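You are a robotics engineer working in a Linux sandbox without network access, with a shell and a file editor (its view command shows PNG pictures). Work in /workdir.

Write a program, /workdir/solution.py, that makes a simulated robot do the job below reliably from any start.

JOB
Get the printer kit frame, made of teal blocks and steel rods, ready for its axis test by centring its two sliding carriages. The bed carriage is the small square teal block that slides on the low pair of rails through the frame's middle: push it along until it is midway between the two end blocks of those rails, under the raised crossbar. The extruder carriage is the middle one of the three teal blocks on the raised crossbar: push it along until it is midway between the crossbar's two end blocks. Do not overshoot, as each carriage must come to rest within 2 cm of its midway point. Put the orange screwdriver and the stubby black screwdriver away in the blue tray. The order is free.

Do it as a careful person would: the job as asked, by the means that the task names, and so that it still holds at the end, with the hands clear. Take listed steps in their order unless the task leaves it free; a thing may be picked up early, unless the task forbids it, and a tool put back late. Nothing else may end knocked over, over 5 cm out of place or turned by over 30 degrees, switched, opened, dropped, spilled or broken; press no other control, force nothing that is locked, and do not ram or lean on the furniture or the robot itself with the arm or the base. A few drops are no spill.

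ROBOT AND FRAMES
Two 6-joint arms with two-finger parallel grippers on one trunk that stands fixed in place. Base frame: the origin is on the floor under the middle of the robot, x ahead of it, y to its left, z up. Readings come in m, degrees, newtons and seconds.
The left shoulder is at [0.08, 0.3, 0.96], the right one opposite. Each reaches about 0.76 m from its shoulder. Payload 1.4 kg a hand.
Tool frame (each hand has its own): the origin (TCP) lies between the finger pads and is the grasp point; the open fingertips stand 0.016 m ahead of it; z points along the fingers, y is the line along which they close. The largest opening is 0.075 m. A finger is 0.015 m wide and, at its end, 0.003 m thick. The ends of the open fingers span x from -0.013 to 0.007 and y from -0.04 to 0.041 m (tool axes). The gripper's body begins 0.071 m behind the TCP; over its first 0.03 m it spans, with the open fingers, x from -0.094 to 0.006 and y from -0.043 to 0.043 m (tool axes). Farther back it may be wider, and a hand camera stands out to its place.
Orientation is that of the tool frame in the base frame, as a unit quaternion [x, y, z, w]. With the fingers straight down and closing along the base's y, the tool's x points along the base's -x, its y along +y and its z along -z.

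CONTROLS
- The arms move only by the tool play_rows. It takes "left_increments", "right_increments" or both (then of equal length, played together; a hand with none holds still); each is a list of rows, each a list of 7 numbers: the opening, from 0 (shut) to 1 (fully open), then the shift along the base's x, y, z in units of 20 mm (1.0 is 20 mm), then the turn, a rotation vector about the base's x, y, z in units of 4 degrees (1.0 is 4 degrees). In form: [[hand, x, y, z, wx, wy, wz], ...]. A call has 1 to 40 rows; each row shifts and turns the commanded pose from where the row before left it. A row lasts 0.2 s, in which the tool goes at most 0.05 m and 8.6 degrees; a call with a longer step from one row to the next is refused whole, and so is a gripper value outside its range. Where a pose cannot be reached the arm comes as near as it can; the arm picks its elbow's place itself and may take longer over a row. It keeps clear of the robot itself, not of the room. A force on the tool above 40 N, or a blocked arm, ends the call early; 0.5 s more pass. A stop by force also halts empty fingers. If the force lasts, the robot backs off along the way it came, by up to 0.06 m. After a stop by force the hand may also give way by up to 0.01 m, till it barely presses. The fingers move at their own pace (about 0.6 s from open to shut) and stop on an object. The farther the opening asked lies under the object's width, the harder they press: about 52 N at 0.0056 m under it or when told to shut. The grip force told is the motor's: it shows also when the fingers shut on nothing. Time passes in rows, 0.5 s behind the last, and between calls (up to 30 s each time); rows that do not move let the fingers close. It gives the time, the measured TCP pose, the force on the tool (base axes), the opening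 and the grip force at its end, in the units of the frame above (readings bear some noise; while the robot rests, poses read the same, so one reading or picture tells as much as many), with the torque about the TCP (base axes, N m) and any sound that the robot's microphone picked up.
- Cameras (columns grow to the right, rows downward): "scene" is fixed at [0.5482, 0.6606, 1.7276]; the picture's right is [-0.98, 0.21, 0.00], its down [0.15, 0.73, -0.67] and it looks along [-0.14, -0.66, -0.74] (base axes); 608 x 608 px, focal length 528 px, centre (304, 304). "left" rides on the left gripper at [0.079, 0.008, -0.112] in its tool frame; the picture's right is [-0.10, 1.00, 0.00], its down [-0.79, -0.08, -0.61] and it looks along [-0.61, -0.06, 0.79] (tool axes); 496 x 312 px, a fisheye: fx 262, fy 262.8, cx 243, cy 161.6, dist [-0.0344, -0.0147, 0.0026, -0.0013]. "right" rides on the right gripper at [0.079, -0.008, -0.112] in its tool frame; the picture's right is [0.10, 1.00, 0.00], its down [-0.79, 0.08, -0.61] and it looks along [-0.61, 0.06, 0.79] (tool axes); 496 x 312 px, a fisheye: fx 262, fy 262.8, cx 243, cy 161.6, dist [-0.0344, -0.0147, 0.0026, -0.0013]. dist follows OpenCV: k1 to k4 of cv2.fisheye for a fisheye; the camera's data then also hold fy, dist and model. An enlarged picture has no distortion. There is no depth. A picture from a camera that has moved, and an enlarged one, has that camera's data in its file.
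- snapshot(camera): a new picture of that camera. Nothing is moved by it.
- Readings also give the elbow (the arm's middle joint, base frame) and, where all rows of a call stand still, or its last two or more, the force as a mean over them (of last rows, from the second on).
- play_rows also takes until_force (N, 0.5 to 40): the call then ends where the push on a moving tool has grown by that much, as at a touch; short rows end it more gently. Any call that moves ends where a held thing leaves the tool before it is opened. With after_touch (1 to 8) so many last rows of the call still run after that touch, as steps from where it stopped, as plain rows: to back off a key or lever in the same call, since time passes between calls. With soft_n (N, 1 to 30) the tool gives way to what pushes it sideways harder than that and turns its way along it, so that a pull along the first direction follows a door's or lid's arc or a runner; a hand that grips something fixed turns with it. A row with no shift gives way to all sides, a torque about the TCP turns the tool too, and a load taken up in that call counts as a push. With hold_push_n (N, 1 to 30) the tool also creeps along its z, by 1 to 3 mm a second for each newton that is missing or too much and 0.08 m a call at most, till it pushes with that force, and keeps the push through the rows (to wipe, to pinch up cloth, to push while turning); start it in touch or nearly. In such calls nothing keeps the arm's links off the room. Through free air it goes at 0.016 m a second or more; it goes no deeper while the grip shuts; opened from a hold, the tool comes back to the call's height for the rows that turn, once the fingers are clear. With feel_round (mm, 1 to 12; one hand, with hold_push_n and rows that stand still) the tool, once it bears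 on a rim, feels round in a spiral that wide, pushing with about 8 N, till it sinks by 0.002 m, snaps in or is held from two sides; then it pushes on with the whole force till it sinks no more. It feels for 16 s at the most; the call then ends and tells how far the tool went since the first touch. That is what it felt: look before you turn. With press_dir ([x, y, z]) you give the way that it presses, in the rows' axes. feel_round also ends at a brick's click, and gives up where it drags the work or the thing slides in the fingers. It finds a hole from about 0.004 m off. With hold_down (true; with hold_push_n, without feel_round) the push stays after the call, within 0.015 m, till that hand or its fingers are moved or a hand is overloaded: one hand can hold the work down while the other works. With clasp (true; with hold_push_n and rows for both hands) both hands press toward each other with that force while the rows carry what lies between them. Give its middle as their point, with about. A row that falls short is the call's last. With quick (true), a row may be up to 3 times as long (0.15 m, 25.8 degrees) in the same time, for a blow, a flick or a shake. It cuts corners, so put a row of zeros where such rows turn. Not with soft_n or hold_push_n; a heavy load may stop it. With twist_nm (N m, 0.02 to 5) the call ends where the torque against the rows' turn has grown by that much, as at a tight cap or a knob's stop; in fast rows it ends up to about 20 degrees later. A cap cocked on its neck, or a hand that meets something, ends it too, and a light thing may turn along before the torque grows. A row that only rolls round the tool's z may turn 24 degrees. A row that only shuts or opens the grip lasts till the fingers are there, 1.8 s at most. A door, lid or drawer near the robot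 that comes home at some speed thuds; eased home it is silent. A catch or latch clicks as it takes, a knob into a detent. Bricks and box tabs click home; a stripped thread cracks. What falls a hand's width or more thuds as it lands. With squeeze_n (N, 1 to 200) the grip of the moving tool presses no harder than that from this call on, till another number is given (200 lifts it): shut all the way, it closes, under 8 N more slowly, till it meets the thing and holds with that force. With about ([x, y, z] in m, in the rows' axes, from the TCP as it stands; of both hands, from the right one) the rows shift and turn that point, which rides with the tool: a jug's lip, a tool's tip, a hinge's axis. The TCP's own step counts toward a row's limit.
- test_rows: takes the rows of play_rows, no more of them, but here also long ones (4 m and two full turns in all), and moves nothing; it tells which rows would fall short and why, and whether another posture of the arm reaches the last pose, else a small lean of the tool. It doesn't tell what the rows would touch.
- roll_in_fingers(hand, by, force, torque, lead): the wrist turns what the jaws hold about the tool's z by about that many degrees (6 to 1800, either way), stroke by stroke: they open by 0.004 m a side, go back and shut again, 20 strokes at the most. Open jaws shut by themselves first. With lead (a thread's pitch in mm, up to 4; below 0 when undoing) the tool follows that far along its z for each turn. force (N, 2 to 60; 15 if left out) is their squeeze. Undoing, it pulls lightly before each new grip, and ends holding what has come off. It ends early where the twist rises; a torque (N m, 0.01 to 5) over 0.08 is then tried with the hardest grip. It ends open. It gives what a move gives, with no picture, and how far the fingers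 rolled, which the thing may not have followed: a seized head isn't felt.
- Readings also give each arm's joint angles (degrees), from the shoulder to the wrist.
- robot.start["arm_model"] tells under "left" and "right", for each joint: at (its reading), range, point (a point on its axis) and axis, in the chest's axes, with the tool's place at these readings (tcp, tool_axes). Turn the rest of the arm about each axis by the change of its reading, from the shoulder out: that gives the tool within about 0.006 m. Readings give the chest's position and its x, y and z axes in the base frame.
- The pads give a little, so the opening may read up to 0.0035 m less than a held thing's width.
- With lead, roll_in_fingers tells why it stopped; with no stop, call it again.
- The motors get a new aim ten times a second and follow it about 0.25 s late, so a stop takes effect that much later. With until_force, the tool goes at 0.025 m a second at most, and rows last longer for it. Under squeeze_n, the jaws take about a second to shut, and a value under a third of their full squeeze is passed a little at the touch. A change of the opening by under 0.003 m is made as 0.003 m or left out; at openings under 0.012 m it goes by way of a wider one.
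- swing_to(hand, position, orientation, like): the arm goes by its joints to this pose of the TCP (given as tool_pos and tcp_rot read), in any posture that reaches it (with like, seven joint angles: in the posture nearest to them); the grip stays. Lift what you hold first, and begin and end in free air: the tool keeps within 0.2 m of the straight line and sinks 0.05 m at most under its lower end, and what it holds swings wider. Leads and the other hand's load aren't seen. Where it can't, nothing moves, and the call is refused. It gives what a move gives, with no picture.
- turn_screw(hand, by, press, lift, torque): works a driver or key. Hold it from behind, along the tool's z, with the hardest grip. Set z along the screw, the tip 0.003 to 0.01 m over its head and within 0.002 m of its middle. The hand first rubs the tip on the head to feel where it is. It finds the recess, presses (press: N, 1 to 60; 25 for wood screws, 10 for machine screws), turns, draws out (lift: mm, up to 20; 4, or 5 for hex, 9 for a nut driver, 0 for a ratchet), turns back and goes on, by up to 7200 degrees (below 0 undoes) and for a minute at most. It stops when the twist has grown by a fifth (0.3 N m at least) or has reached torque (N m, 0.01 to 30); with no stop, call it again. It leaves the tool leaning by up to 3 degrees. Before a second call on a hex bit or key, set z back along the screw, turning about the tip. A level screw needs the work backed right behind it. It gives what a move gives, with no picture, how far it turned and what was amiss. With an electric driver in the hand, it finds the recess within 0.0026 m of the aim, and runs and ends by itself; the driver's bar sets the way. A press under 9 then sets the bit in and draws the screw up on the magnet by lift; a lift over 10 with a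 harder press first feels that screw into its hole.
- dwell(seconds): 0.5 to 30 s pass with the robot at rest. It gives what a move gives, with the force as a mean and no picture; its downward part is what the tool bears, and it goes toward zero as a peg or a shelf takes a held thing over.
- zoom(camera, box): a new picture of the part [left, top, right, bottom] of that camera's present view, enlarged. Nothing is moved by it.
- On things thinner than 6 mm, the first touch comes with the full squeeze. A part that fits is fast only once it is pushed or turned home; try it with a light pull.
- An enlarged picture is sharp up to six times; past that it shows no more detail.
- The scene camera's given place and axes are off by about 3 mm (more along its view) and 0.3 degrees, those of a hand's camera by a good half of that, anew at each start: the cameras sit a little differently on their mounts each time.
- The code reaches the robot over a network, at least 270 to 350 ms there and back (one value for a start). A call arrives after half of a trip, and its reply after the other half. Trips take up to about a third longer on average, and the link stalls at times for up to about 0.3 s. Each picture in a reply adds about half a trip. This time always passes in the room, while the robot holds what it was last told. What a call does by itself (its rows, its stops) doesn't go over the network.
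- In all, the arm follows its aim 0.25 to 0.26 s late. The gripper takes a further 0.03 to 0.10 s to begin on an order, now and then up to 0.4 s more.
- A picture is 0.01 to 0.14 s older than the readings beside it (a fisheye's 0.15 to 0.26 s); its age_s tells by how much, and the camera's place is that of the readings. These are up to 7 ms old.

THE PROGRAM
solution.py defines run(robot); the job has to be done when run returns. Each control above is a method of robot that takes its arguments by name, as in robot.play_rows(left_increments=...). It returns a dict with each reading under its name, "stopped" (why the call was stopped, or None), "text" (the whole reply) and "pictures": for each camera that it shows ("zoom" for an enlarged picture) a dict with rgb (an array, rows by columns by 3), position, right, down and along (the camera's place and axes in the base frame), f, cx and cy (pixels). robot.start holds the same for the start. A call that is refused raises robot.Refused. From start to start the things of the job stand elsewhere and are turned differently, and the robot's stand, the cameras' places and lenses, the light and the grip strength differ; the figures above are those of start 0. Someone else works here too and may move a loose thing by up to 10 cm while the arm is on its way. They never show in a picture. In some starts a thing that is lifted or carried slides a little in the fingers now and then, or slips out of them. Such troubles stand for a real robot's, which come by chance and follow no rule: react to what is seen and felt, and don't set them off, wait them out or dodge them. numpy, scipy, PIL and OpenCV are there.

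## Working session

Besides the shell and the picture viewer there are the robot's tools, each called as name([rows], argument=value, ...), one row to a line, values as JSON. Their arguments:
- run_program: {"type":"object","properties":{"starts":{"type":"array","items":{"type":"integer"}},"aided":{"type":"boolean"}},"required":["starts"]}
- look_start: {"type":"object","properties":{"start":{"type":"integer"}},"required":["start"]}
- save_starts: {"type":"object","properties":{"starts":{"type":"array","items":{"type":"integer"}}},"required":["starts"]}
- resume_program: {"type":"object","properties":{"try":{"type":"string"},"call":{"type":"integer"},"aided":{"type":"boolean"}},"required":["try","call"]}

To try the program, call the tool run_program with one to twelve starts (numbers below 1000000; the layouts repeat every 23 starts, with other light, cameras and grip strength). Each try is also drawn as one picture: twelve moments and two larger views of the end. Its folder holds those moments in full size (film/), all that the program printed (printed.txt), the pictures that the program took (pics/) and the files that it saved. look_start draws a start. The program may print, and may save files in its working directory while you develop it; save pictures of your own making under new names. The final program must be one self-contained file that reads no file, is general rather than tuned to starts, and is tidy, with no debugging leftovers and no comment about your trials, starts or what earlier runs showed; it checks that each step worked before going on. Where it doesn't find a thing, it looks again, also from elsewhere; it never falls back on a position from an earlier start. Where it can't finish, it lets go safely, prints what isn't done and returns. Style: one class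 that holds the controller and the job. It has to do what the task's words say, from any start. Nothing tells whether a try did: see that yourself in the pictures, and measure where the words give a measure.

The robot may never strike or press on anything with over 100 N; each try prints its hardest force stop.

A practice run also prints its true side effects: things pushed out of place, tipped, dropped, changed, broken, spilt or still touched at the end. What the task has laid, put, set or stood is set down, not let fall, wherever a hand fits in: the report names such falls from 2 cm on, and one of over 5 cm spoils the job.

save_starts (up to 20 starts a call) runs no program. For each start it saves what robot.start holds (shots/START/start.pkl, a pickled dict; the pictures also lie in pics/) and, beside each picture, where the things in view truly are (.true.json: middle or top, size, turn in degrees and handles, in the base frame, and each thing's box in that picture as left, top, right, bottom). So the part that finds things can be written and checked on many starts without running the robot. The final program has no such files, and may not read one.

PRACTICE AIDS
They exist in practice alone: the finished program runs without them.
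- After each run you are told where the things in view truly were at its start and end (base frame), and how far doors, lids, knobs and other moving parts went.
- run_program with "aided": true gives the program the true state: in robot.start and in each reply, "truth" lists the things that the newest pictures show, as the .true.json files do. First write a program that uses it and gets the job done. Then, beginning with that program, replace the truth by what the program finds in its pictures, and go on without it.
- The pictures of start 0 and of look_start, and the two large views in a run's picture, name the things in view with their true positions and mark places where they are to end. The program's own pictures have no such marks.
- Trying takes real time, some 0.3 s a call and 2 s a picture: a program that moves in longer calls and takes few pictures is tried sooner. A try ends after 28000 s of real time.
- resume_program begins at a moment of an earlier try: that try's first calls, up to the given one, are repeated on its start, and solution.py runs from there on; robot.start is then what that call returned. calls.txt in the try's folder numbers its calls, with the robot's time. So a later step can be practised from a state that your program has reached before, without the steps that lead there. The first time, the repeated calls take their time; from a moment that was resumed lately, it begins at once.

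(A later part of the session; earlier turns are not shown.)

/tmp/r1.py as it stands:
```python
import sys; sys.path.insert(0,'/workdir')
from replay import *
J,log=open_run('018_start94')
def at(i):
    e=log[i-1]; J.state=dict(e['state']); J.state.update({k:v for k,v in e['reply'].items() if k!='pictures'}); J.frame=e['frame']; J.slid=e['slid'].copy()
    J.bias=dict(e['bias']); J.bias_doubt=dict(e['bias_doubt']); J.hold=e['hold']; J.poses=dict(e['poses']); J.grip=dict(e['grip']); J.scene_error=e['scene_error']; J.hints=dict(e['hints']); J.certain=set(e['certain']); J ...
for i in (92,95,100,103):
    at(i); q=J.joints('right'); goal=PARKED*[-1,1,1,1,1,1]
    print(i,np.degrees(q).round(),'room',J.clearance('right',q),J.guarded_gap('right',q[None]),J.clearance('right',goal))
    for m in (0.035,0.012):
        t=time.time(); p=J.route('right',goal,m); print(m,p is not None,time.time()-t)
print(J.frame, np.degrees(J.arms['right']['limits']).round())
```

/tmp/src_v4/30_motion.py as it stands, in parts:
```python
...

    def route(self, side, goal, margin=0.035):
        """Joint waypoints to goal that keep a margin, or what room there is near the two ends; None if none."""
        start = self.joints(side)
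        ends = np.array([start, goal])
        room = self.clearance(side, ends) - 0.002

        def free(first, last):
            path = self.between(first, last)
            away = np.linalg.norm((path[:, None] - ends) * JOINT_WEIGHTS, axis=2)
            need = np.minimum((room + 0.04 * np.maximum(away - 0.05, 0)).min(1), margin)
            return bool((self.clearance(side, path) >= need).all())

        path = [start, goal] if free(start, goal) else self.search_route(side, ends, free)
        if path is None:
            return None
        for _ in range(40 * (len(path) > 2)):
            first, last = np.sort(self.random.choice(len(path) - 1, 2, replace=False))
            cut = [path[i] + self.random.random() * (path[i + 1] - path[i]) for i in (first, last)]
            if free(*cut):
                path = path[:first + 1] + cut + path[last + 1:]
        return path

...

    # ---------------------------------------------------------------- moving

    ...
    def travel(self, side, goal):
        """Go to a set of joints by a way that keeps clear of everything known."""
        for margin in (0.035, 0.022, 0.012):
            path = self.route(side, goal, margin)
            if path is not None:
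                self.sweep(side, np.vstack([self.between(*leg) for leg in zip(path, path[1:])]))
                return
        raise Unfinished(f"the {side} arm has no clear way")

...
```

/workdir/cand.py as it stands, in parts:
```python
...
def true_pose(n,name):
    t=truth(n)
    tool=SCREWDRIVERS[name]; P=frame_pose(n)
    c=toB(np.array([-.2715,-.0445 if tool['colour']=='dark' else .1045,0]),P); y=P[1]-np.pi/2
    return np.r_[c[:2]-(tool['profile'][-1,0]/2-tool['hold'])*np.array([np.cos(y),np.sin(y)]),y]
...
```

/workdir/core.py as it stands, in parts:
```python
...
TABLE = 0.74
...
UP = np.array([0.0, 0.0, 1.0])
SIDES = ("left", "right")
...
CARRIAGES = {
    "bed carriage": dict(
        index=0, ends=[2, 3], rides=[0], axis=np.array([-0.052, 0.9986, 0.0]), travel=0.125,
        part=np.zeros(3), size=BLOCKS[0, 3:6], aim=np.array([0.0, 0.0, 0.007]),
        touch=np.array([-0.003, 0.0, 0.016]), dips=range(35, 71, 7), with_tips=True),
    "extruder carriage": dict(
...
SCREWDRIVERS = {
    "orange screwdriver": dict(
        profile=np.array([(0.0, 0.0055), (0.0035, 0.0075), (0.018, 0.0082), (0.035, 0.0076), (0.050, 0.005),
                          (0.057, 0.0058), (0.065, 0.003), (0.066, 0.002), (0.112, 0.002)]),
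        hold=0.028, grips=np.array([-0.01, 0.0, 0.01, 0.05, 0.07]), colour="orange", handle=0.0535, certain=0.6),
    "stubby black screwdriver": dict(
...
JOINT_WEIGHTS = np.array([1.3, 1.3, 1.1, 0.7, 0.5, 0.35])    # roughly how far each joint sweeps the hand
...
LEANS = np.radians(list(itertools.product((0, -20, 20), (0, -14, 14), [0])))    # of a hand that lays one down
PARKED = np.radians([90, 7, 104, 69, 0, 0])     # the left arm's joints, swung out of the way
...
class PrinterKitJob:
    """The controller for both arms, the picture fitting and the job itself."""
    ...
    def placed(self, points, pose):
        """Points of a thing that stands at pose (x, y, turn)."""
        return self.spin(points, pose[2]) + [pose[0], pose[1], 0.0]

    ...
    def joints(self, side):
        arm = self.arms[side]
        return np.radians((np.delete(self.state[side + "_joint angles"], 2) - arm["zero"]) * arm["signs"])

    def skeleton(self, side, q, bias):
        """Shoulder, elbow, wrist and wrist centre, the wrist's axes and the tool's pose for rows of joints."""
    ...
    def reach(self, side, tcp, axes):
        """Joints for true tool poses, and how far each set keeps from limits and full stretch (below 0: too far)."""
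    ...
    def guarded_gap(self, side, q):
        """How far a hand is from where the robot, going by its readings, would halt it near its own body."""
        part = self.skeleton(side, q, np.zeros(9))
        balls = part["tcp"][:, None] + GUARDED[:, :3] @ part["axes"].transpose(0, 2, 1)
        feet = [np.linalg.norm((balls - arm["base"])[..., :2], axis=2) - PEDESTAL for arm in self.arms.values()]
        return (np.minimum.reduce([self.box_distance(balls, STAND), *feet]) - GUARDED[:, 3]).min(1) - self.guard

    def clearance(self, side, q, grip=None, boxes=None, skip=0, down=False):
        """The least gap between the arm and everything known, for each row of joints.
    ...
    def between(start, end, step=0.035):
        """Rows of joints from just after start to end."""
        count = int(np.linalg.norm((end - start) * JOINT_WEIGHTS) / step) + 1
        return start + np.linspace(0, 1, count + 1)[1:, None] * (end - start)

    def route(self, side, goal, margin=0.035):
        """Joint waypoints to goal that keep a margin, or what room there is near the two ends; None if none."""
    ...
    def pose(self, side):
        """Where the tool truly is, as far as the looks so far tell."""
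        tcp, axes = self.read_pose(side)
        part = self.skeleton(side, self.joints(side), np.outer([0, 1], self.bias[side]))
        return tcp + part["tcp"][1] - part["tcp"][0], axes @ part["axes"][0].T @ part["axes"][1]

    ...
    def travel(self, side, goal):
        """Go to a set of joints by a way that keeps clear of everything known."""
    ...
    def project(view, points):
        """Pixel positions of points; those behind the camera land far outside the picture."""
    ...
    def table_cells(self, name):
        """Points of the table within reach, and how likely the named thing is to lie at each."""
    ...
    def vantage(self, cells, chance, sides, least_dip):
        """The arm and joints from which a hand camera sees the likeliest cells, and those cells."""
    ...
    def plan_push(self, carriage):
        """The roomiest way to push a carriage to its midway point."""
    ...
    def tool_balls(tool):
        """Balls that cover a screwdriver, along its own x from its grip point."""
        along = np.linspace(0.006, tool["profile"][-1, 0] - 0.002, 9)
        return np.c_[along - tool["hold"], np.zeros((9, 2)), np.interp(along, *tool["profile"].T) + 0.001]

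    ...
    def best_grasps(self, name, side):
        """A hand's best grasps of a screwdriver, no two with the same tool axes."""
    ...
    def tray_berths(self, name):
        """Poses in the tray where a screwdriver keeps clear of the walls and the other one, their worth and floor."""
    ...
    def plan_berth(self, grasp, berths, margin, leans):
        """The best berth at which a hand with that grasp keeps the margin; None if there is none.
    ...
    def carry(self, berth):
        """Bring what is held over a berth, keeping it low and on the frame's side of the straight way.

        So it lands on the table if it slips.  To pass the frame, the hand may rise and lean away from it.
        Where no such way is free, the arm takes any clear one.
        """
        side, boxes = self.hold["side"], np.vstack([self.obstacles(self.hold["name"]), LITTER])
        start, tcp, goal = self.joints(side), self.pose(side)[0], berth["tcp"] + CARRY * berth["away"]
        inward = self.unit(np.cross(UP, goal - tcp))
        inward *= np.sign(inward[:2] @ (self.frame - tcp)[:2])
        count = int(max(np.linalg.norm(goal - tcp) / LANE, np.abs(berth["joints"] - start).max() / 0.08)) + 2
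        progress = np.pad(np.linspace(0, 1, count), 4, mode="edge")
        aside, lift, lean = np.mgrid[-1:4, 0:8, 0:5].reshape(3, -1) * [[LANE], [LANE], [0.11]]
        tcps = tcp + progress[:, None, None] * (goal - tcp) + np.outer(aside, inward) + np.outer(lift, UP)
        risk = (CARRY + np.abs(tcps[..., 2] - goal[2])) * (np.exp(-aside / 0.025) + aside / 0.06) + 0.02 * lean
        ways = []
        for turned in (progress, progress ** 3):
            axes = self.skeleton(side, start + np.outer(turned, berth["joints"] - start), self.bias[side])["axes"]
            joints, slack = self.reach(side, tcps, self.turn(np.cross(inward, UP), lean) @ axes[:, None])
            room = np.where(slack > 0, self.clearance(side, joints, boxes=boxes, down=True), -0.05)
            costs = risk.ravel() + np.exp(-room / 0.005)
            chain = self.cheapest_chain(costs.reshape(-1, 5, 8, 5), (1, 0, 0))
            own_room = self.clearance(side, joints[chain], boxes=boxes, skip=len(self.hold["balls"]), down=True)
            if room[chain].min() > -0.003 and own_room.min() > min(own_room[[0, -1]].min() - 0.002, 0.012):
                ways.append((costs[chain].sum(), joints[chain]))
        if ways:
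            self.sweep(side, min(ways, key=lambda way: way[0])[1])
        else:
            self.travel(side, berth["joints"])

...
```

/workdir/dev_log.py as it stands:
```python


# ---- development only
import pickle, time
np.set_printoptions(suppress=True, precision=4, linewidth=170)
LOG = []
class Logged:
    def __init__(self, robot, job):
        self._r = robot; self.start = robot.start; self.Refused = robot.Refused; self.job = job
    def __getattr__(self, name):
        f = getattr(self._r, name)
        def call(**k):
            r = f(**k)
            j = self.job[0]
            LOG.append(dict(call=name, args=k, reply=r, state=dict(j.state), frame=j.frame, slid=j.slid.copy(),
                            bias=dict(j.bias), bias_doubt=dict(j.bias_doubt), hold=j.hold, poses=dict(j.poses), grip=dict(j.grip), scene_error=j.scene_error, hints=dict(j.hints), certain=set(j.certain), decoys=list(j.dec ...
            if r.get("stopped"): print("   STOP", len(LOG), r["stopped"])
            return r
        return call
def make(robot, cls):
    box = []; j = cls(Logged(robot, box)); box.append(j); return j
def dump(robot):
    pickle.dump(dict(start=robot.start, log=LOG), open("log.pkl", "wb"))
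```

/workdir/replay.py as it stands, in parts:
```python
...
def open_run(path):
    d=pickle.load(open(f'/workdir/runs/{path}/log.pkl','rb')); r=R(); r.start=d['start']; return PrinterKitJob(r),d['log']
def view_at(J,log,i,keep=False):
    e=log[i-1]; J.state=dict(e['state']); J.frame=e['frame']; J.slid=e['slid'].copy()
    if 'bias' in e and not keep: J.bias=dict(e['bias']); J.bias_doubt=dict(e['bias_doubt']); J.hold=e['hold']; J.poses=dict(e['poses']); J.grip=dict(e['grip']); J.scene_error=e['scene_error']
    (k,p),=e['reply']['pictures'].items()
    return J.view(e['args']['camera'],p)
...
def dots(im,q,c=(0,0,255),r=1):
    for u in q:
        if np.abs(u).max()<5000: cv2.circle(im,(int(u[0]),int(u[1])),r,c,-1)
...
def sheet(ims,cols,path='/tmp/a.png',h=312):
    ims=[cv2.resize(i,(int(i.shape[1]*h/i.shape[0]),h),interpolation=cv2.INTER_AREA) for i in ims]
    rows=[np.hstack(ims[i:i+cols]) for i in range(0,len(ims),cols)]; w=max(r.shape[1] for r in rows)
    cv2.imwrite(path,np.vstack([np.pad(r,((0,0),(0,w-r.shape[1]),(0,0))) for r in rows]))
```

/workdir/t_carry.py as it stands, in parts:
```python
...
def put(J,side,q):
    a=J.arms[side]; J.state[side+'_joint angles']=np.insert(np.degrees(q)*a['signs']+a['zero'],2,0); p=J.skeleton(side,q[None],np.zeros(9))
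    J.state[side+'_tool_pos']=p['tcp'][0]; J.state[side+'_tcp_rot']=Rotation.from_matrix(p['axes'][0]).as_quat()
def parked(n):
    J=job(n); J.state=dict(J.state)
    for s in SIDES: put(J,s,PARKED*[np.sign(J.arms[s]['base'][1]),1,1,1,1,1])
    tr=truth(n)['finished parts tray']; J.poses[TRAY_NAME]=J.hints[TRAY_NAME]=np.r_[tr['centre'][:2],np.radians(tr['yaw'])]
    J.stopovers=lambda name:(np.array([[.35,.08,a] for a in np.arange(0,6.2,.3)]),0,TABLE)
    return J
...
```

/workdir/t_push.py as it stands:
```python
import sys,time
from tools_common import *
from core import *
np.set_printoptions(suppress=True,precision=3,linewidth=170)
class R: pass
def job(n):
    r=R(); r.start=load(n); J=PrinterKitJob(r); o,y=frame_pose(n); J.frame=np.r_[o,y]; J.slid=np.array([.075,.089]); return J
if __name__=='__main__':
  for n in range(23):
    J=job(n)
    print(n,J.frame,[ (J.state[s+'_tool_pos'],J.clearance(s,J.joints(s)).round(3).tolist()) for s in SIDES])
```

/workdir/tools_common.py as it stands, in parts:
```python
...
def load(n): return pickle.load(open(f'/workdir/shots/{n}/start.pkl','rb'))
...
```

```bash
cd /workdir; cat t_carry.py; cat tools_common.py; ls shots | tr '\n' ' '
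```

```text
from t_push import *
from cand import true_pose
def put(J,side,q):
    a=J.arms[side]; J.state[side+'_joint angles']=np.insert(np.degrees(q)*a['signs']+a['zero'],2,0); p=J.skeleton(side,q[None],np.zeros(9))
    J.state[side+'_tool_pos']=p['tcp'][0]; J.state[side+'_tcp_rot']=Rotation.from_matrix(p['axes'][0]).as_quat()
def parked(n):
    J=job(n); J.state=dict(J.state)
    for s in SIDES: put(J,s,PARKED*[np.sign(J.arms[s]['base'][1]),1,1,1,1,1])
    tr=truth(n)['finished parts tray']; J.poses[TRAY_NAME]=J.hints[TRAY_NAME]=np.r_[tr['centre'][:2],np.radians(tr['yaw'])]
    J.stopovers=lambda name:(np.array([[.35,.08,a] for a in np.arange(0,6.2,.3)]),0,TABLE)
    return J
def lifted(J,g):
    tool=SCREWDRIVERS[g['name']]; pose=J.poses.pop(g['name']); tcp,axes=J.hand_pose(tool,g['own_tcp'],g['own_axes'],pose)
    put(J,g['side'],J.reach(g['side'],tcp+CARRY*J.spin(g['own_away'],pose[2]),axes)[0][0])
    balls=J.tool_balls(tool); balls[:,:3]=(balls[:,:3]-g['own_tcp'])@g['own_axes']; J.hold=dict(g,balls=balls); J.grip[g['side']]=0.
if __name__=='__main__':
  for n in map(int,sys.argv[1:]):
    J=parked(n); J.slid[:]=0
    for name in SCREWDRIVERS: J.poses[name]=true_pose(n,name)
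    for name in SCREWDRIVERS:
        try: g=J.plan_grasp(name)
        except Unfinished: print(n,name[:6],'FAIL'); continue
        lifted(J,g); s=g['side']; b=g['stopover'] or J.plan_berth(dict(J.hold,joints=J.joints(s)),J.tray_berths(name),-.002,LEANS); out=[]
        def sweep(side,path):
            p=J.skeleton(side,path,np.zeros(9))['tcp']; F=toF(p,(J.frame[:2],J.frame[2])); r=J.clearance(side,path,boxes=J.obstacles(name),down=True)
            out.extend([len(path),'umin',F[:,0].min().round(3),'zmax',F[:,2].max().round(3),'high',(F[:,2]>.83).sum(),'room',(r[[0,-1]]*1000).round(),(r[3:-3].min()*1000).round(),'dq',np.abs(np.diff(path,axis=0)).max().round(2)])
        J.sweep=sweep; t=time.time(); real=J.travel; J.travel=lambda *a:(out.append('TRAVEL'),real(*a)); J.carry(b); J.travel=real
        print(n,name[:6],s[0],'RELAY' if g['stopover'] else '',*out,round(time.time()-t,1)); J.poses[name]=b['pose']; J.hold=None; put(J,s,PARKED*[np.sign(J.arms[s]['base'][1]),1,1,1,1,1])
import pickle, json, numpy as np, cv2
def load(n): return pickle.load(open(f'/workdir/shots/{n}/start.pkl','rb'))
def truth(n):
    d={}
    for c in ('scene','left','right'):
        for t in json.load(open(f'/workdir/shots/{n}/pics/000_{c}.true.json'))['things']:
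            d.setdefault(t['name'],t)
    return d
def frame_pose(n):
    t=truth(n); e=t['extruder carriage']
    a=np.array(e['axis'][:2]); a/=np.linalg.norm(a)
    o=np.array(e['centre'][:2])-a*e['now']
    return o, np.arctan2(a[1],a[0])
def toB(P,pose):
    o,y=pose; c,s=np.cos(y),np.sin(y); P=np.asarray(P,float)
    return np.stack([o[0]+c*P[...,0]-s*P[...,1],o[1]+s*P[...,0]+c*P[...,1],P[...,2]],-1)
def toF(P,pose):
    o,y=pose; c,s=np.cos(y),np.sin(y); P=np.asarray(P,float); dx=P[...,0]-o[0]; dy=P[...,1]-o[1]
    return np.stack([c*dx+s*dy,-s*dx+c*dy,P[...,2]],-1)
def proj(p,P):
    d=np.asarray(P)-p['position']; z=d@p['along']
    return np.stack([p['cx']+p['f']*(d@p['right'])/z,p['cy']+p['f']*(d@p['down'])/z],-1)
def ray(p,uv):
    d=p['along']+p['right']*(uv[0]-p['cx'])/p['f']+p['down']*(uv[1]-p['cy'])/p['f']
    return d/np.linalg.norm(d)
0 1 10 11 12 13 14 15 16 17 18 19 2 20 21 22 23 24 25 26 27 28 29 3 30 31 32 33 34 35 36 37 38 39 4 5 6 7 8 9 
```

```bash
cd /workdir; cat src/40_vision.py
```

```text
    # ---------------------------------------------------------------- cameras

    def camera(self, picture):
        """A picture's colours with its camera's place and lens."""
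        return dict(self.colours(picture["rgb"]), rgb=picture["rgb"], eye=np.array(picture["position"], float),
                    axes=np.array([picture[name] for name in ("right", "down", "along")], float).T,
                    focal=np.array([picture["f"], picture.get("fy", picture["f"])]),
                    middle=np.array([picture["cx"], picture["cy"]]),
                    dist=picture["dist"] if picture.get("model") == "fisheye" else None)

    def view(self, name, picture):
        """A picture of the named camera, taken from where that truly is, and where the arms were.

        effect gives the camera's turn and shift for each error that it may still have; doubt is their covariance.
        """
        view = dict(self.camera(picture), name=name, effect=np.eye(6), arms=(np.zeros((0, 3)), []))
        if name == "scene":
            view = self.nudged(dict(view, pivot=view["eye"], doubt=SCENE_DOUBT), self.scene_error)
        else:
            (tcp, axes), (true_tcp, true_axes) = self.read_pose(name), self.pose(name)
            error = np.r_[Rotation.from_matrix(true_axes @ axes.T).as_rotvec(), true_tcp - tcp]
            view = dict(self.nudged(dict(view, pivot=tcp), error), effect=self.bias_effect(name), doubt=self.bias_doubt[name])
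        middles, radii = [], []
        for side in SIDES:
            balls, sizes, _ = self.arm_balls(side, self.joints(side)[None], self.state[side + "_opening"] / 2 / STROKE)
            keep = np.linalg.norm(balls[0] - view["eye"], axis=1) > 0.05
            middles.append(balls[0, keep])
            radii.append(sizes[keep] + (0.002 if side == name else 0.008))
        return dict(view, arms=(np.vstack(middles), np.concatenate(radii)))

    def snapshot(self, name):
        return self.view(name, self.robot.snapshot(camera=name)["pictures"][name])

    @staticmethod
    def project(view, points):
        """Pixel positions of points; those behind the camera land far outside the picture."""
        local = (points - view["eye"]) @ view["axes"]
        flat = local[..., :2] / np.maximum(local[..., 2:], 1e-4)
        if view["dist"] is not None:
            radius = np.maximum(np.linalg.norm(flat, axis=-1, keepdims=True), 1e-9)
            angle = np.arctan(radius)
            bent = angle * np.polyval(np.r_[view["dist"][::-1], 1.0], angle ** 2)
            flat = flat * np.where(angle < 1.25, bent / radius, 1e3)
        return view["middle"] + view["focal"] * flat

    @staticmethod
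    def sample(image, pixels, outside=np.nan):
        """A one-channel image's values at pixel positions."""
        return ndimage.map_coordinates(image, [pixels[..., 1] - 0.5, pixels[..., 0] - 0.5], order=1, cval=outside)

    def top_view(self, view, image, height, corner, shape, cell):
        """The image as it falls on a level plane: a grid from corner on, rows along x (nan where unseen)."""
        x, y = np.meshgrid(*[corner[i] + cell * np.arange(shape[i]) for i in (0, 1)], indexing="ij")
        return self.sample(image, self.project(view, np.stack([x, y, np.full(x.shape, height)], -1)))

    @staticmethod
    def nudged(view, error):
        """The view with its camera turned about its pivot and shifted as an error would have it."""
        change = view["effect"] @ error
        rotation = Rotation.from_rotvec(change[:3]).as_matrix()

        def moved(points):
            return view["pivot"] + (points - view["pivot"]) @ rotation.T + change[3:]

        arms = view["arms"] if view["name"] == "scene" else (moved(view["arms"][0]), view["arms"][1])
        return dict(view, axes=rotation @ view["axes"], eye=moved(view["eye"]), pivot=moved(view["pivot"]), arms=arms)

    @staticmethod
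    def colours(rgb):
        """How surely each pixel is teal, blue or orange (0 to 1), judged against the picture's own greys."""
        level = np.log(cv2.GaussianBlur(rgb.astype(np.float32), (0, 0), 0.7) + 12)
        cool, deep = level[..., 1] - level[..., 0], level[..., 2] - level[..., 1]
        grey = (np.abs(cool + 0.02) < 0.12) & (np.abs(deep + 0.08) < 0.2) & (np.abs(level[..., 1] - 4.75) < 0.55)
        if grey.any():
            cool, deep = cool - np.median(cool[grey]), deep - np.median(deep[grey])

        def ramp(values, low, high):
            return np.clip((values - low) / (high - low), 0, 1)

        teal = ramp(cool, 0.06, 0.22) * ramp(deep - 0.4 * cool, 0.2, 0.12) * ramp(deep, -0.15, -0.05)
        blue = ramp(cool, 0.08, 0.22) * ramp(deep - 0.3 * cool, 0.1, 0.2)
        orange = ramp(deep, -0.2, -0.45) * ramp(cool, -0.02, -0.1) * ramp(deep - 0.9 * cool, 0.0, -0.15)
        return dict(teal=teal, blue=blue, orange=orange, dark=-level.max(-1) - 0.7 * (teal + blue))

    # ---------------------------------------------------------------- fitting outlines

    def box_outline(self, boxes, eye):
        """Points on the outlines of rounded boxes: each one's box, its place in that box and the outward normal."""
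        owners, places, normals = [], [], []
        for index, box in enumerate(boxes):
            seen_from, core = self.spin(eye - box[:3], -box[6]), box[3:6] - ROUNDING
            for along, first, second in itertools.product(range(3), (-1, 1), (-1, 1)):
                across = [(along + 1) % 3, (along + 2) % 3]
                corner = core[across] * (first, second)
                sight = seen_from[across] - corner
                outward = self.unit(np.array([-sight[1], sight[0]]))
                outward *= 1 if outward[0] * first > 0 else -1
                if outward[1] * second < 0:
                    continue
                for step in np.linspace(-1, 1, int(core[along] / 0.004) + 1):
                    place, normal = np.zeros(3), np.zeros(3)
                    place[along] = step * (core[along] - 0.004)
                    place[across], normal[across] = corner + ROUNDING * outward, outward
                    owners.append(index)
                    places.append(place)
                    normals.append(normal)
        return np.array(owners), np.array(places), np.array(normals)

    def on_boxes(self, boxes, owners, places):
        return boxes[owners, :3] + self.spin(places, boxes[owners, 6])

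    def find_edges(self, image, pixels, outward, reach):
        """Where the image falls from 1 to 0 along each outward line (pixels per metre), and whether it does."""
        blur = max(0.002, 1.5 / np.median(np.linalg.norm(outward, axis=1)))
        steps = np.arange(-int(4 * reach / blur) - 4, int(4 * reach / blur) + 5) * blur / 4
        profile = self.sample(image, pixels[:, None] + outward[:, None] * steps[:, None])
        fall = np.nan_to_num(ndimage.correlate1d(profile, np.r_[np.ones(4), 0, -np.ones(4)] / 4, axis=1))[:, 4:-4]
        steps = steps[4:-4]
        best = (np.minimum(fall, 0.6) + 0.5 * fall - 0.5 * (steps / reach) ** 2).argmax(1)
        found = (fall[np.arange(len(best)), best] > 0.45) & (best > 0) & (best < len(steps) - 1)
        return pixels + outward * steps[best, None], found

    def fit_outline(self, image, outline, doubt, reaches, unknowns):
        """Fit unknowns, which are 0 but for the given covariance, so that an outline meets the edges of the image.

        outline(unknowns) picks the points in sight and returns a function that gives their pixels
        for any unknowns, pushed outward by a given length.  The result holds the unknowns, their
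        remaining covariance, the number of points that met an edge and the number that should have.
        """
        normal = prior = np.linalg.inv(doubt)
        for reach in reaches:
            draw = outline(unknowns)
            pixels = draw(unknowns, 0.0)
            if len(pixels) < 8:
                return unknowns, doubt, 0, len(pixels)
            outward = (draw(unknowns, 0.001) - pixels) * 1000
            edges, found = self.find_edges(image, pixels, outward, reach)
            across = outward / (outward ** 2).sum(1, keepdims=True)
            slopes = np.stack([((draw(unknowns + step, 0.0) - pixels) * across).sum(1) / 1e-4
                               for step in np.eye(len(doubt)) * 1e-4], 1)
            gaps, change = ((edges - pixels) * across).sum(1), np.zeros(len(doubt))
            noise = max(0.0015, reach / 4)
            for _ in range(6):
                weights = found / (1 + ((gaps - slopes @ change) / noise) ** 2) ** 2 / (2 * noise) ** 2
                normal = slopes.T @ (slopes * weights[:, None]) + prior
                change = np.linalg.solve(normal, slopes.T @ (weights * gaps) - prior @ unknowns)
            unknowns = unknowns + change
        return unknowns, np.linalg.inv(normal), (found & (np.abs(gaps - slopes @ change) < 0.002)).sum(), len(pixels)

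    def in_sight(self, view, points, boxes):
        """Which points lie in the picture with neither one of the boxes nor an arm in front of them."""
        pixels = self.project(view, points)
        seen = ((pixels > 4) & (pixels < np.array(view["rgb"].shape[1::-1]) - 4)).all(1)
        seen &= self.ray_entry(view["eye"], points, boxes).min(1) > 0.98
        sight = points - view["eye"]
        for middle, radius in zip(*view["arms"]):
            part = np.clip(sight @ (middle - view["eye"]) / (sight ** 2).sum(1), 0, 1)
            seen &= np.linalg.norm(view["eye"] + part[:, None] * sight - middle, axis=1) > radius
        return seen

    def fit_boxes(self, view, colour, arrange, drawn, spread, reaches, error=0.0):
        """Fit a change, with the given spreads, of boxes of one colour to a view, along with the camera's error.

        arrange(change) gives all boxes: the first drawn ones have the colour, the others only hide things.
        """
        count = len(spread)

        def outline(unknowns):
            moved, boxes = self.nudged(view, unknowns[count:]), arrange(unknowns[:count])
            owners, places, normals = self.box_outline(boxes[:drawn], moved["eye"])
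            points = self.on_boxes(boxes, owners, places + 0.003 * normals)
            keep = self.in_sight(moved, points, boxes)
            keep &= np.isinf(self.ray_entry(moved["eye"], points, boxes[:drawn])).all(1)

            def draw(trial, push):
                on_edges = self.on_boxes(arrange(trial[:count]), owners[keep], (places + push * normals)[keep])
                return self.project(self.nudged(view, trial[count:]), on_edges)
            return draw

        doubt = linalg.block_diag(np.diag(spread) ** 2, view["doubt"])
        start = np.r_[np.zeros(count), error + np.zeros(len(view["doubt"]))]
        unknowns, doubt, met, due = self.fit_outline(view[colour], outline, doubt, reaches, start)
        return dict(change=unknowns[:count], spread=np.sqrt(np.diag(doubt))[:count], error=unknowns[count:],
                    doubt=doubt[count:, count:], met=met, due=due, score=met - 0.3 * due, good=met >= max(20, 0.5 * due))

    def fit_frame(self, view, frame, slid, spread, reaches, error=0.0):
        """Fit the teal blocks to a view.  The spreads are those of the frame's pose (3) and of the carriages (2)."""
        fit = self.fit_boxes(view, "teal", lambda change: self.frame_boxes(frame + change[:3], slid + change[3:]),
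                             len(BLOCKS), spread, reaches, error)
        return dict(fit, frame=frame + fit["change"][:3], slid=slid + fit["change"][3:])

    # ---------------------------------------------------------------- finding the frame

    def frame_guesses(self, view):
        """Frame poses at which the fixed blocks fall on teal pixels, best first."""
        cell, corner, size, pad = 0.01, np.array([-0.2, -1.0]), (140, 200), 40
        teal = cv2.GaussianBlur(view["teal"], (0, 0), view["focal"][0] / 200)
        layers = [np.nan_to_num(self.top_view(view, teal - 0.25, block[2], corner - pad * cell,
                                              np.add(size, 2 * pad), cell)) for block in BLOCKS[2:]]
        angles = np.radians(np.arange(0, 360, 3))
        scores = np.zeros((len(angles),) + size)
        for score, angle in zip(scores, angles):
            for layer, (i, j, _) in zip(layers, np.round(self.spin(BLOCKS[2:, :3], angle) / cell).astype(int) + pad):
                score += layer[i:i + size[0], j:j + size[1]]
        peaks = np.argwhere((scores == ndimage.maximum_filter(scores, 7, mode="wrap")) & (scores > 0.6 * scores.max()))
        peaks = sorted(peaks, key=lambda peak: -scores[tuple(peak)])[:5]
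        return [np.r_[corner + cell * peak[1:], angles[peak[0]]] for peak in peaks]

    def carriage_guesses(self, view, frame):
        """For each carriage, the place on its rails where its outline best parts teal from other colours."""
        teal, guesses = view["teal"], np.zeros(2)
        for carriage in CARRIAGES.values():
            ways, scores = np.arange(-carriage["travel"], carriage["travel"], 0.004), []
            for way in ways:
                boxes = self.frame_boxes(frame, np.full(2, way))
                own = boxes[[carriage["index"]]]
                owners, places, normals = self.box_outline(own, view["eye"])
                inside, outside = (self.on_boxes(own, owners, places + push * normals) for push in (-0.005, 0.005))
                free = np.isinf(self.ray_entry(view["eye"], inside, boxes[2:len(BLOCKS)])).all(1)
                inside, outside = (self.sample(teal, self.project(view, points), 0) for points in (inside, outside))
                scores.append(((inside - outside) * free).mean())
            guesses[carriage["index"]] = ways[np.argmax(scores)]
        return guesses

    def locate_frame(self, view):
        """Search a view for the frame: fit it from each guess, then from round the best; the best fit, or None."""
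        def fit_from(guess):
            return self.fit_frame(view, guess, self.carriage_guesses(view, guess), [0.03, 0.03, 0.1, 0.02, 0.02],
                                  (0.045, 0.035, 0.025, 0.018, 0.012, 0.008, 0.005, 0.004))

        fits = [fit_from(guess) for guess in self.frame_guesses(view)]
        if not fits:
            return None
        best = max(fits, key=lambda fit: fit["score"])["frame"]
        fits += [fit_from(best + [x, y, 0]) for x, y in itertools.product((-0.02, 0, 0.02), repeat=2)]
        return max(fits, key=lambda fit: fit["score"])

    def rough_errors(self, view):
        """The two errors of a hand camera, bred from random ones, that best lay the blocks on the teal pixels."""
        boxes = self.frame_boxes()
        owners, places, normals = self.box_outline(boxes[:len(BLOCKS)], view["eye"])
        inside, outside = (self.on_boxes(boxes, owners, places + push * normals) for push in (-0.008, 0.008))
        seen = np.flatnonzero(self.in_sight(view, outside, boxes))[::2]
        root = np.linalg.cholesky(view["doubt"])
        best = np.zeros((1, len(root)))
        for brood, size in ((2500, 1.2), (25, 0.5), (25, 0.3), (25, 0.2)):
            draws = np.vstack([best, best.repeat(brood, 0) + size * self.random.normal(size=(brood * len(best), len(root)))])
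            changes = draws @ (view["effect"] @ root).T
            rotations = Rotation.from_rotvec(changes[:, :3]).as_matrix()
            within, beyond = (self.sample(view["teal"], self.project(
                view, view["pivot"] + (points[seen] - view["pivot"] - changes[:, None, 3:]) @ rotations), 0)
                for points in (inside, outside))
            best = draws[np.argsort((beyond - within).sum(1) + 0.003 * len(seen) * (draws ** 2).sum(1))[:30]]
        return best[:2] @ root.T

    def register(self, view, slid, play):
        """Fit a view's camera and the carriages to the frame, with a wide search where a near one is not enough."""
        spread, reaches = [1e-5, 1e-5, 1e-5, play, play], (0.02, 0.014, 0.01, 0.006, 0.004, 0.003)
        fit = self.fit_frame(view, self.frame, slid, spread, reaches)
        if view["name"] != "scene" and fit["met"] < 0.75 * fit["due"]:
            wide = dict(view, doubt=view["doubt"] + BIAS_DOUBT + 4 * BIAS_DRIFT)
            for error in self.rough_errors(wide):
                rival = self.fit_frame(wide, self.frame, slid, spread, reaches[1:], error)
                fit = rival if rival["score"] > fit["score"] + 4 else fit
        return fit

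    def take_over(self, view, fit):
        """Learn an arm's bias from a good fit to the view of its camera, and correct that view."""
        if fit["good"] and view["name"] != "scene":
            self.bias[view["name"]] = self.bias[view["name"]] + fit["error"]
            self.bias_doubt[view["name"]] = fit["doubt"] + BIAS_DRIFT
            view.update(self.nudged(view, fit["error"]), doubt=fit["doubt"])

    def sight_frame(self, side):
        """Look through a hand's camera and learn from the frame where that hand truly is."""
        view = self.snapshot(side)
        fit = self.register(view, self.slid, 0.004)
        self.take_over(view, fit)
        return dict(view, shows_frame=fit["good"])

    def gauge(self, view, carriage):
        """Measure a carriage's way from its midway point; returns whether the view shows it well enough."""
        index = carriage["index"]
        fit = self.register(view, self.slid, 0.012)
        guess = self.carriage_guesses(self.nudged(view, fit["error"] * fit["good"]), self.frame)[index]
        if abs(guess - fit["slid"][index]) > 0.006:
            rival = self.register(view, np.where(np.arange(2) == index, guess, self.slid), 0.012)
            fit = rival if rival["score"] > fit["score"] + 2 else fit
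        if not fit["good"] or fit["spread"][3 + index] > 0.004:
            return False
        self.take_over(view, fit)
        self.slid[index] = fit["slid"][index]
        return True

    def zoom(self, points, margin=0.03):
        """An enlarged scene picture of the place where the points are; None if it lies out of view."""
        whole = self.camera(self.robot.start["pictures"]["scene"])
        size = min(whole["rgb"].shape[:2])
        pixels = self.project(whole, np.reshape(points, (-1, 3))).clip(0, size)
        low, high = pixels.min(0), pixels.max(0)
        border = margin * whole["focal"][0] / np.linalg.norm(np.reshape(points, (-1, 3)).mean(0) - whole["eye"])
        width = int(np.clip((high - low).max() + 2 * border, size / 5, size))
        left, top = np.clip((low + high - width) / 2, 0, size - width).astype(int).tolist()
        reply = self.robot.zoom(camera="scene", box=[left, top, left + width, top + width])
        return self.view("scene", reply["pictures"]["zoom"])
```

```bash
cd /workdir; export OMP_NUM_THREADS=1; cat > t_route_make.py <<'E'
from t_carry import *
out=[]
for n in range(23):
    J=parked(n)
    for c in CARRIAGES.values():
        try:
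            p=J.plan_push(c); out.append((n,'push',p['side'],p['joints'],0.0,J.slid.copy()))
        except Unfinished: pass
    J.slid[:]=0
    for name in SCREWDRIVERS: J.poses[name]=true_pose(n,name)
    for name in SCREWDRIVERS:
        plans=sorted((p for s in SIDES for p in J.best_grasps(name,s)),key=lambda p:-p['merit'])
        for p in plans[:12:4]: out.append((n,name[:6],p['side'],p['joints'],p['grip'],J.slid.copy()))
        J.hints[name]=J.poses[name]
        cells,chance=J.table_cells(name)
        for k in range(2):
            s,q,_=J.vantage(cells,chance,SIDES,55); out.append((n,'look',s,q,0.4,J.slid.copy()))
pickle.dump(out,open('/tmp/routes.pkl','wb')); print(len(out))
E
cat > t_route.py <<'E'
from t_carry import *
import collections
cases=pickle.load(open('/tmp/routes.pkl','rb')); part=int(sys.argv[1]); res=collections.Counter(); T=0; bad=[]; lens=[]; Js={}
for k,(n,kind,s,q,g,slid) in enumerate(cases):
    if n%2!=part: continue
    if n not in Js: Js[n]=parked(n)
    J=Js[n]; J.slid=slid; J.grip[s]=g; P=PARKED*[np.sign(J.arms[s]['base'][1]),1,1,1,1,1]
    for a,b in ((P,q),(q,P)):
        put(J,s,a); t=time.time(); got=[]
        J.sweep=lambda side,path: got.append(path)
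        real=J.route; used=[]
        J.route=lambda side,goal,m:(used.append(m),real(side,goal,m))[1]
        try: J.travel(s,b); res[used[-1]]+=1; lens.append(len(got[0]))
        except Unfinished: res['fail']+=1; bad.append((k,n,kind,s[0]))
        del J.route; T+=time.time()-t
    put(J,s,P)
print(dict(res),'time',round(T),'len',np.mean(lens).round(1),bad)
E
time python3 t_route_make.py; (python3 t_route.py 0 & python3 t_route.py 1; wait)
```

```text
275
{0.035: 256, 0.012: 4, 0.022: 4} time 204 len 84.7 []
{0.035: 273, 0.012: 9, 0.022: 3, 'fail': 1} time 268 len 93.0 [(29, 2, 'look', 'r')]
real	1m44.256s
user	1m28.752s
sys	0m14.295s
```

```bash
cd /workdir; export OMP_NUM_THREADS=1; cat > /tmp/r2.py <<'E'
exec(open('/tmp/r1.py').read().split('for i in (92')[0])
at(92); s='right'; goal=PARKED*[-1,1,1,1,1,1]
q=J.joints(s); tcp,axes=J.pose(s)
for dz in np.arange(0,0.4,0.03):
    qq,sl=J.reach(s,tcp+dz*UP,axes); print(round(dz,2),np.degrees(qq[0]).round(),sl.round(2),J.clearance(s,qq),J.guarded_gap(s,qq))
at(66); print(np.degrees(J.joints(s)).round())
ok=0
for k in range(4):
    p=J.route(s,goal,0.012); ok+=p is not None
    if p is not None: 
        path=np.vstack([J.between(*leg) for leg in zip(p,p[1:])]); print(np.degrees(np.array(p)).round()[::3]); print((J.clearance(s,path)[::5]*1000).round())
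print(ok)
E
python3 /tmp/r2.py
```

```text
0.0 [-20.  -1. 144.  40.  11.  74.] [0.51] [0.008] [0.013]
0.03 [-20.  -6. 140.  49.  11.  74.] [0.51] [0.005] [0.013]
0.06 [-20.  -9. 136.  57.  11.  74.] [0.51] [0.005] [0.019]
0.09 [-20. -12. 131.  65.  11.  74.] [0.4] [0.008] [0.04]
0.12 [-20. -13. 125.  72.  11.  74.] [0.28] [0.01] [0.05]
0.15 [-20. -14. 118.  79.  11.  74.] [0.16] [0.01] [0.05]
0.18 [-20. -14. 111.  86.  11.  74.] [0.04] [0.021] [0.05]
0.21 [-20. -13. 104.  93.  11.  74.] [-0.08] [0.043] [0.05]
0.24 [-20. -11.  95.  99.  11.  74.] [-0.2] [0.05] [0.05]
0.27 [-20.  -8.  86. 106.  11.  74.] [-0.32] [0.049] [0.049]
0.3 [-20.  -5.  75. 113.  11.  74.] [-0.44] [0.049] [0.049]
0.33 [-20.   0.  62. 122.  11.  74.] [-0.59] [0.049] [0.049]
0.36 [-20.   8.  44. 133.  11.  74.] [-0.78] [0.049] [0.049]
0.39 [-20.  21.  14. 149.  11.  74.] [-1.07] [0.037] [0.045]
[ -9.   4. 121.  65.   1. -25.]
[[ -9.   4. 121.  65.   1. -25.]
 [ -4. -14. 131.  35.   4.  -8.]
 [-61. -41. 126.  35. -33.  67.]
 [-66. -35. 122.  38. -26.  61.]
 [-90.   6. 105.  67.   1.   3.]]
[44. 38. 36. 38. 42. 43. 24. 17. 20. 18. 17. 19. 31. 33. 14. 23. 39. 72. 77. 74. 64. 47. 42.]
[[ -9.   4. 121.  65.   1. -25.]
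 [-12. -13. 131.  35.   3. -36.]
 [-26. -29. 133.  50.   7. -64.]
 [-82.  -3. 113.  58.   7. -19.]
 [-90.   6. 105.  67.  -0.  -1.]]
[46. 38. 28. 23. 20. 15. 16. 16. 16. 26. 25. 25. 35. 54. 72. 74. 69. 65. 64. 53. 43.]
[[ -9.   4. 121.  65.   1. -25.]
 [-23. -28. 126.  38.  -9.   0.]
 [-36. -36. 123.  40. -21.  24.]
 [-90.   7. 104.  69.   0.  -0.]]
[46. 40. 33. 26. 20. 20. 30. 29. 26. 22. 15. 18. 13. 28. 45. 50. 55. 60. 52.]
[[ -9.   4. 121.  65.   1. -25.]
 [-35. -25. 101.  70. -35. -61.]
 [-50. -27. 108.  62. -24. -67.]
 [-88.   4. 105.  60.  10.   8.]]
[44. 35. 24. 18. 34. 28. 41. 37. 29. 22. 13. 30. 49. 69. 67. 71. 50. 37.]
4
```

```bash
cd /workdir; export OMP_NUM_THREADS=1; cat > /tmp/r3.py <<'E'
exec(open('/tmp/r1.py').read().split('for i in (92')[0])
import inspect,textwrap,core
src=textwrap.dedent(inspect.getsource(PrinterKitJob.carry)).replace("        if room[chain].min()","        print('room',(room[chain]*1000).round(),'own',(own_room*1000).round(),'guard',(self.guarded_gap(side,joints[chain])*1000).round(),np.array(np.unravel_index(chain,(len(progress),5,8,5)))[1:])\n        if room[chain].min()")
ns=dict(vars(core)); exec(src,ns); PrinterKitJob.carry=ns['carry']
for i in (81,116):
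    at(i); s='right'; J.sweep=lambda *a:print('sweep'); J.travel=lambda *a:print('travel')
    b=J.plan_berth(dict(J.hold,joints=J.joints(s)),J.tray_berths(J.hold['name']),-.002,LEANS); print(b['tcp'],np.degrees(b['joints']).round(),np.degrees(J.joints(s)).round())
    J.carry(b)
E
python3 /tmp/r3.py
```

```text
[ 0.268 -0.009  0.762] [ 58.  25. 110.  35.  -0. -34.] [-20.   2. 146.  35.  12.  74.]
room [ 8. 11.  5.  6. 11. 14. 25. 24. 27. 33. 32. 34. 27. 26. 26. 41. 35. 35. 35. 35. 35. 35. 36. 36. 24. 24. 24. 24. 29. 29. 29. 29. 30. 30. 30. 30. 23. 25.] own [ 8. 11.  5.  6. 14. 19. 28. 27. 30. 37. 36. 38. 32. 34. 42. 44. 37. 38. 38. 38. 38. 38. 38. 38. 26. 27. 27. 27. 32. 31. 31. 32. 33. 36. 36. 36. 28. 26.] guard [ 8. 12. 19.  6. 15. 34. 41. 42. 33. 49. 52. 56. 60. 45. 44. 44. 45. 45. 45. 45. 45. 46. 47. 48. 39. 43. 47. 61. 64. 62. 59. 57. 55. 52. 52. 52. 38. 26.] [[1 2 3 2 3 3 3 3 2 3 3 3 3 3 3 3 3 3 3 3 3 3 3 3 3 3 3 4 3 3 3 3 3 3 3 3 2 1]
 [0 0 1 2 3 4 5 5 5 6 6 6 5 4 3 2 1 1 1 1 1 1 1 1 0 0 0 0 1 1 1 1 1 1 1 1 0 0]
 [0 1 2 3 4 3 2 1 1 0 0 1 2 3 2 1 0 0 0 0 0 0 0 0 0 0 0 0 0 0 0 0 0 0 0 0 0 0]]
room [ 8. 11.  5.  6. 11. 14. 25. 25. 25. 28. 29. 30. 31. 31. 25. 27. 30. 24. 21. 30. 35. 36. 36. 36. 36. 24. 24. 32. 29. 29. 29. 29. 30. 30. 30. 30. 23. 25.] own [ 8. 11.  5.  6. 14. 19. 27. 27. 27. 31. 32. 33. 35. 36. 49. 52. 54. 52. 48. 50. 38. 38. 38. 38. 38. 27. 27. 34. 32. 31. 31. 32. 33. 36. 36. 36. 28. 26.] guard [ 8. 12. 19.  6. 15. 31. 40. 40. 41. 31. 32. 33. 35. 36. 49. 52. 54. 52. 48. 53. 60. 65. 64. 59. 55. 41. 39. 49. 49. 51. 56. 67. 61. 52. 52. 52. 38. 26.] [[1 2 3 2 3 3 3 3 3 2 2 2 2 2 3 3 3 3 3 3 3 3 3 3 3 3 3 3 3 3 3 3 3 3 3 3 2 1]
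 [0 0 1 2 3 4 5 5 5 5 5 5 5 5 5 5 5 4 3 2 1 1 1 1 1 0 0 1 1 1 1 1 1 1 1 1 0 0]
 [0 1 2 3 4 3 2 1 0 0 0 0 0 0 0 1 2 3 3 2 1 0 0 0 0 0 0 0 0 0 0 0 0 0 0 0 0 0]]
travel
[ 0.268 -0.009  0.762] [ 58.  25. 110.  35.   0. -35.] [-19.   3. 146.  35.  12.  74.]
room [ 8. 11.  5.  4.  8. 14. 25. 26. 27. 32. 32. 34. 28. 28. 28. 43. 35. 35. 35. 35. 35. 35. 36. 36. 36. 24. 24. 24. 29. 29. 29. 29. 30. 30. 30. 30. 23. 25.] own [ 8. 12.  9.  9.  8. 21. 29. 29. 30. 37. 36. 39. 34. 36. 44. 44. 37. 38. 38. 38. 38. 38. 38. 38. 38. 27. 27. 27. 32. 31. 31. 32. 33. 36. 36. 36. 28. 28.] guard [ 8. 12. 19. 16. 30. 37. 39. 29. 32. 49. 52. 56. 60. 44. 44. 44. 45. 45. 45. 45. 45. 46. 47. 49. 51. 44. 48. 63. 65. 63. 61. 58. 56. 54. 54. 54. 39. 28.] [[1 2 3 3 3 3 3 2 2 3 3 3 3 3 3 3 3 3 3 3 3 3 3 3 3 3 3 4 3 3 3 3 3 3 3 3 2 1]
 [0 0 1 2 3 4 5 5 5 6 6 6 5 4 3 2 1 1 1 1 1 1 1 1 1 0 0 0 1 1 1 1 1 1 1 1 0 0]
 [0 1 2 3 2 1 0 0 1 0 0 1 2 3 2 1 0 0 0 0 0 0 0 0 0 0 0 0 0 0 0 0 0 0 0 0 0 0]]
room [ 8. 11.  5.  4.  8. 14. 26. 26. 25. 29. 29. 31. 31. 30. 27. 27. 30. 24. 22. 32. 35. 35. 36. 36. 36. 36. 24. 32. 29. 29. 29. 29. 30. 30. 30. 30. 23. 25.] own [ 8. 12.  9.  9.  8. 21. 29. 28. 27. 30. 32. 33. 35. 36. 50. 52. 55. 53. 46. 50. 38. 38. 38. 38. 38. 39. 27. 34. 32. 31. 31. 32. 33. 36. 36. 36. 28. 28.] guard [ 8. 12. 19. 16. 30. 37. 38. 39. 41. 30. 32. 33. 35. 36. 50. 52. 55. 53. 46. 61. 63. 66. 64. 59. 55. 51. 39. 49. 49. 52. 58. 68. 63. 54. 54. 54. 39. 28.] [[1 2 3 3 3 3 3 3 3 2 2 2 2 2 3 3 3 3 2 3 3 3 3 3 3 3 3 3 3 3 3 3 3 3 3 3 2 1]
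 [0 0 1 2 3 4 5 5 5 5 5 5 5 5 5 5 5 4 3 2 1 1 1 1 1 1 0 1 1 1 1 1 1 1 1 1 0 0]
 [0 1 2 3 2 1 0 0 0 0 0 0 0 0 1 1 2 3 2 1 0 0 0 0 0 0 0 0 0 0 0 0 0 0 0 0 0 0]]
sweep
```

```bash
cd /workdir; export OMP_NUM_THREADS=1; cat /tmp/sub.py; cat > /tmp/e1.py <<'E'
import sys; sys.path.insert(0,'/tmp')
from sub import *
s=open('src/30_motion.py').read()
a=s.index('    def route(self'); b=s.index('    # ---------------------------------------------------------------- moving')
s=s[:a]+'''    def route(self, side, goal, margin, give):
        """Joint waypoints to goal that keep a margin; None if there are none.

        Near its two ends the way needs only the room that there is at them, less give.
        """
        ends = np.array([self.joints(side), goal])
        room = self.clearance(side, ends) - give

        def roomy(rows):
            away = np.linalg.norm((rows[:, None] - ends) * JOINT_WEIGHTS, axis=2)
            need = np.minimum((room + 0.04 * np.maximum(away - 0.05, 0)).min(1), margin)
            return self.clearance(side, rows) >= need

        path = list(ends) if roomy(self.between(*ends)).all() else self.search_route(side, ends, roomy)
        if path is None:
            return None
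        for _ in range(60 * (len(path) > 2)):
            first, last = np.sort(self.random.choice(len(path) - 1, 2, replace=False))
            cut = [path[i] + self.random.random() * (path[i + 1] - path[i]) for i in (first, last)]
            if roomy(self.between(*cut)).all():
                path = path[:first + 1] + cut + path[last + 1:]
        return path

    def search_route(self, side, ends, roomy):
        """Grow a tree of roomy moves from each end until they meet, the hand staying near and above both ends."""
        tcps = self.skeleton(side, ends, self.bias[side])["tcp"]
        limits = self.arms[side]["limits"]
        low, high = limits[:, 0] + 0.1, limits[:, 1] - 0.1
        low[[0, 1]], high[0] = (ends[:, 0].min() - 0.3, -1.0), ends[:, 0].max() + 0.3
        samples = self.random.uniform(low, high, (20000, 6))
        part = self.skeleton(side, samples, self.bias[side])
        near = ((part["tcp"] > tcps.min(0) - [0.2, 0.15, 0.0]) & (part["tcp"] < tcps.max(0) + [0.1, 0.15, 0.3])).all(1)
        near &= self.reach(side, part["tcp"], part["axes"])[1] > 0.05
        trees = [[[ends[0]]], [[ends[1]]]]

        def grow(tree, target, steps):
            """Lengthen the tree's nearest branch toward target; that branch, and whether it has got there."""
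            gaps = np.linalg.norm((np.array([branch[-1] for branch in tree]) - target) * JOINT_WEIGHTS, axis=1)
            branch = tree[gaps.argmin()]
            rows = self.between(branch[-1], target)
            free = np.logical_and.accumulate(roomy(rows[:steps])).sum()
            if free < min(3, len(rows)):
                return None, False
            tree.append(branch + [rows[free - 1 if free == len(rows) else free - 2]])
            return tree[-1], free == len(rows)

        for count, sample in enumerate(samples[near][:1500]):
            branch, _ = grow(trees[count % 2], sample, 12)
            if branch:
                across, met = grow(trees[1 - count % 2], branch[-1], None)
                if met:
                    path = branch + across[-2::-1]
                    return path[::-1] if count % 2 else path
        return None

'''+s[b:]
s=s.replace('''        for margin in (0.035, 0.022, 0.012):
            path = self.route(side, goal, margin)
''','''        for margin, give in ((0.035, 0.002), (0.022, 0.002), (0.015, 0.003), (0.011, 0.006)):
            path = self.route(side, goal, margin, give)
''')
open('src/30_motion.py','w').write(s)
E
python3 /tmp/e1.py; ./build.sh dev_log.py dev_trace.py; cat > /tmp/r1.py <<'E'
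import sys; sys.path.insert(0,'/workdir')
from replay import *
J,log=open_run('018_start94')
def at(i):
    e=log[i-1]; J.state=dict(e['state']); J.state.update({k:v for k,v in e['reply'].items() if k!='pictures'}); J.frame=e['frame']; J.slid=e['slid'].copy()
    J.bias=dict(e['bias']); J.bias_doubt=dict(e['bias_doubt']); J.hold=e['hold']; J.poses=dict(e['poses']); J.grip=dict(e['grip']); J.scene_error=e['scene_error']; J.hints=dict(e['hints']); J.certain=set(e['certain']); J.decoys=list(e['decoys'])
for i in (92,95,100,103,66):
    at(i); q=J.joints('right'); goal=PARKED*[-1,1,1,1,1,1]
    for m,g in ((0.035,.002),(0.022,.002),(.015,.003),(0.011,.006)):
        t=time.time(); p=J.route('right',goal,m,g); print(i,m,p is not None and sum(len(J.between(*l)) for l in zip(p,p[1:])),round(time.time()-t,1))
E
python3 /tmp/r1.py
```

```text
def sub(p,*pairs):
    s=open('/workdir/'+p).read()
    for a,b in pairs:
        assert s.count(a)==1,(p,a,s.count(a))
        s=s.replace(a,b)
    open('/workdir/'+p,'w').write(s)
def between(p,a,b,new):
    s=open('/workdir/'+p).read(); i=s.index(a); j=s.index(b,i+1) if b else len(s)
    open('/workdir/'+p,'w').write(s[:i]+new+s[j:])
92 0.035 False 6.6
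92 0.022 105 4.0
92 0.015 91 1.1
92 0.011 90 3.9
95 0.035 False 6.3
95 0.022 109 3.9
95 0.015 94 2.3
95 0.011 144 3.2
100 0.035 False 6.7
100 0.022 95 3.6
100 0.015 89 3.9
100 0.011 94 1.5
103 0.035 False 6.9
103 0.022 107 3.9
103 0.015 93 1.7
103 0.011 89 1.4
66 0.035 False 6.5
66 0.022 125 1.5
66 0.015 99 2.0
66 0.011 118 0.7
```

```bash
cd /workdir; export OMP_NUM_THREADS=1; sed -i 's/J.route=lambda side,goal,m:(used.append(m),real(side,goal,m))\[1\]/J.route=lambda side,goal,m,g:(used.append(m),real(side,goal,m,g))[1]/' t_route.py; (python3 t_route.py 0 & python3 t_route.py 1; wait)
```

```text
{0.035: 264} time 142 len 83.1 []
{0.035: 278, 0.022: 8} time 217 len 91.4 []
```

```bash
cd /workdir; export OMP_NUM_THREADS=1; cat > /tmp/r4.py <<'E'
exec(open('/tmp/r1.py').read().split('for i in (92')[0])
ims=[]
for i in (67,70,92,74):
    v=view_at(J,log,i); im=bgr(v); tool=SCREWDRIVERS['orange screwdriver']; b=J.tool_balls(tool)
    P=J.placed(b[:,:3],np.array([.234,-.357,np.radians(270)]))+(TABLE+.008)*UP
    dots(im,J.project(v,P),(0,255,0)); ims.append(im)
sheet(ims,2,h=468)
E
python3 /tmp/r4.py
```

```text
(no output)
```

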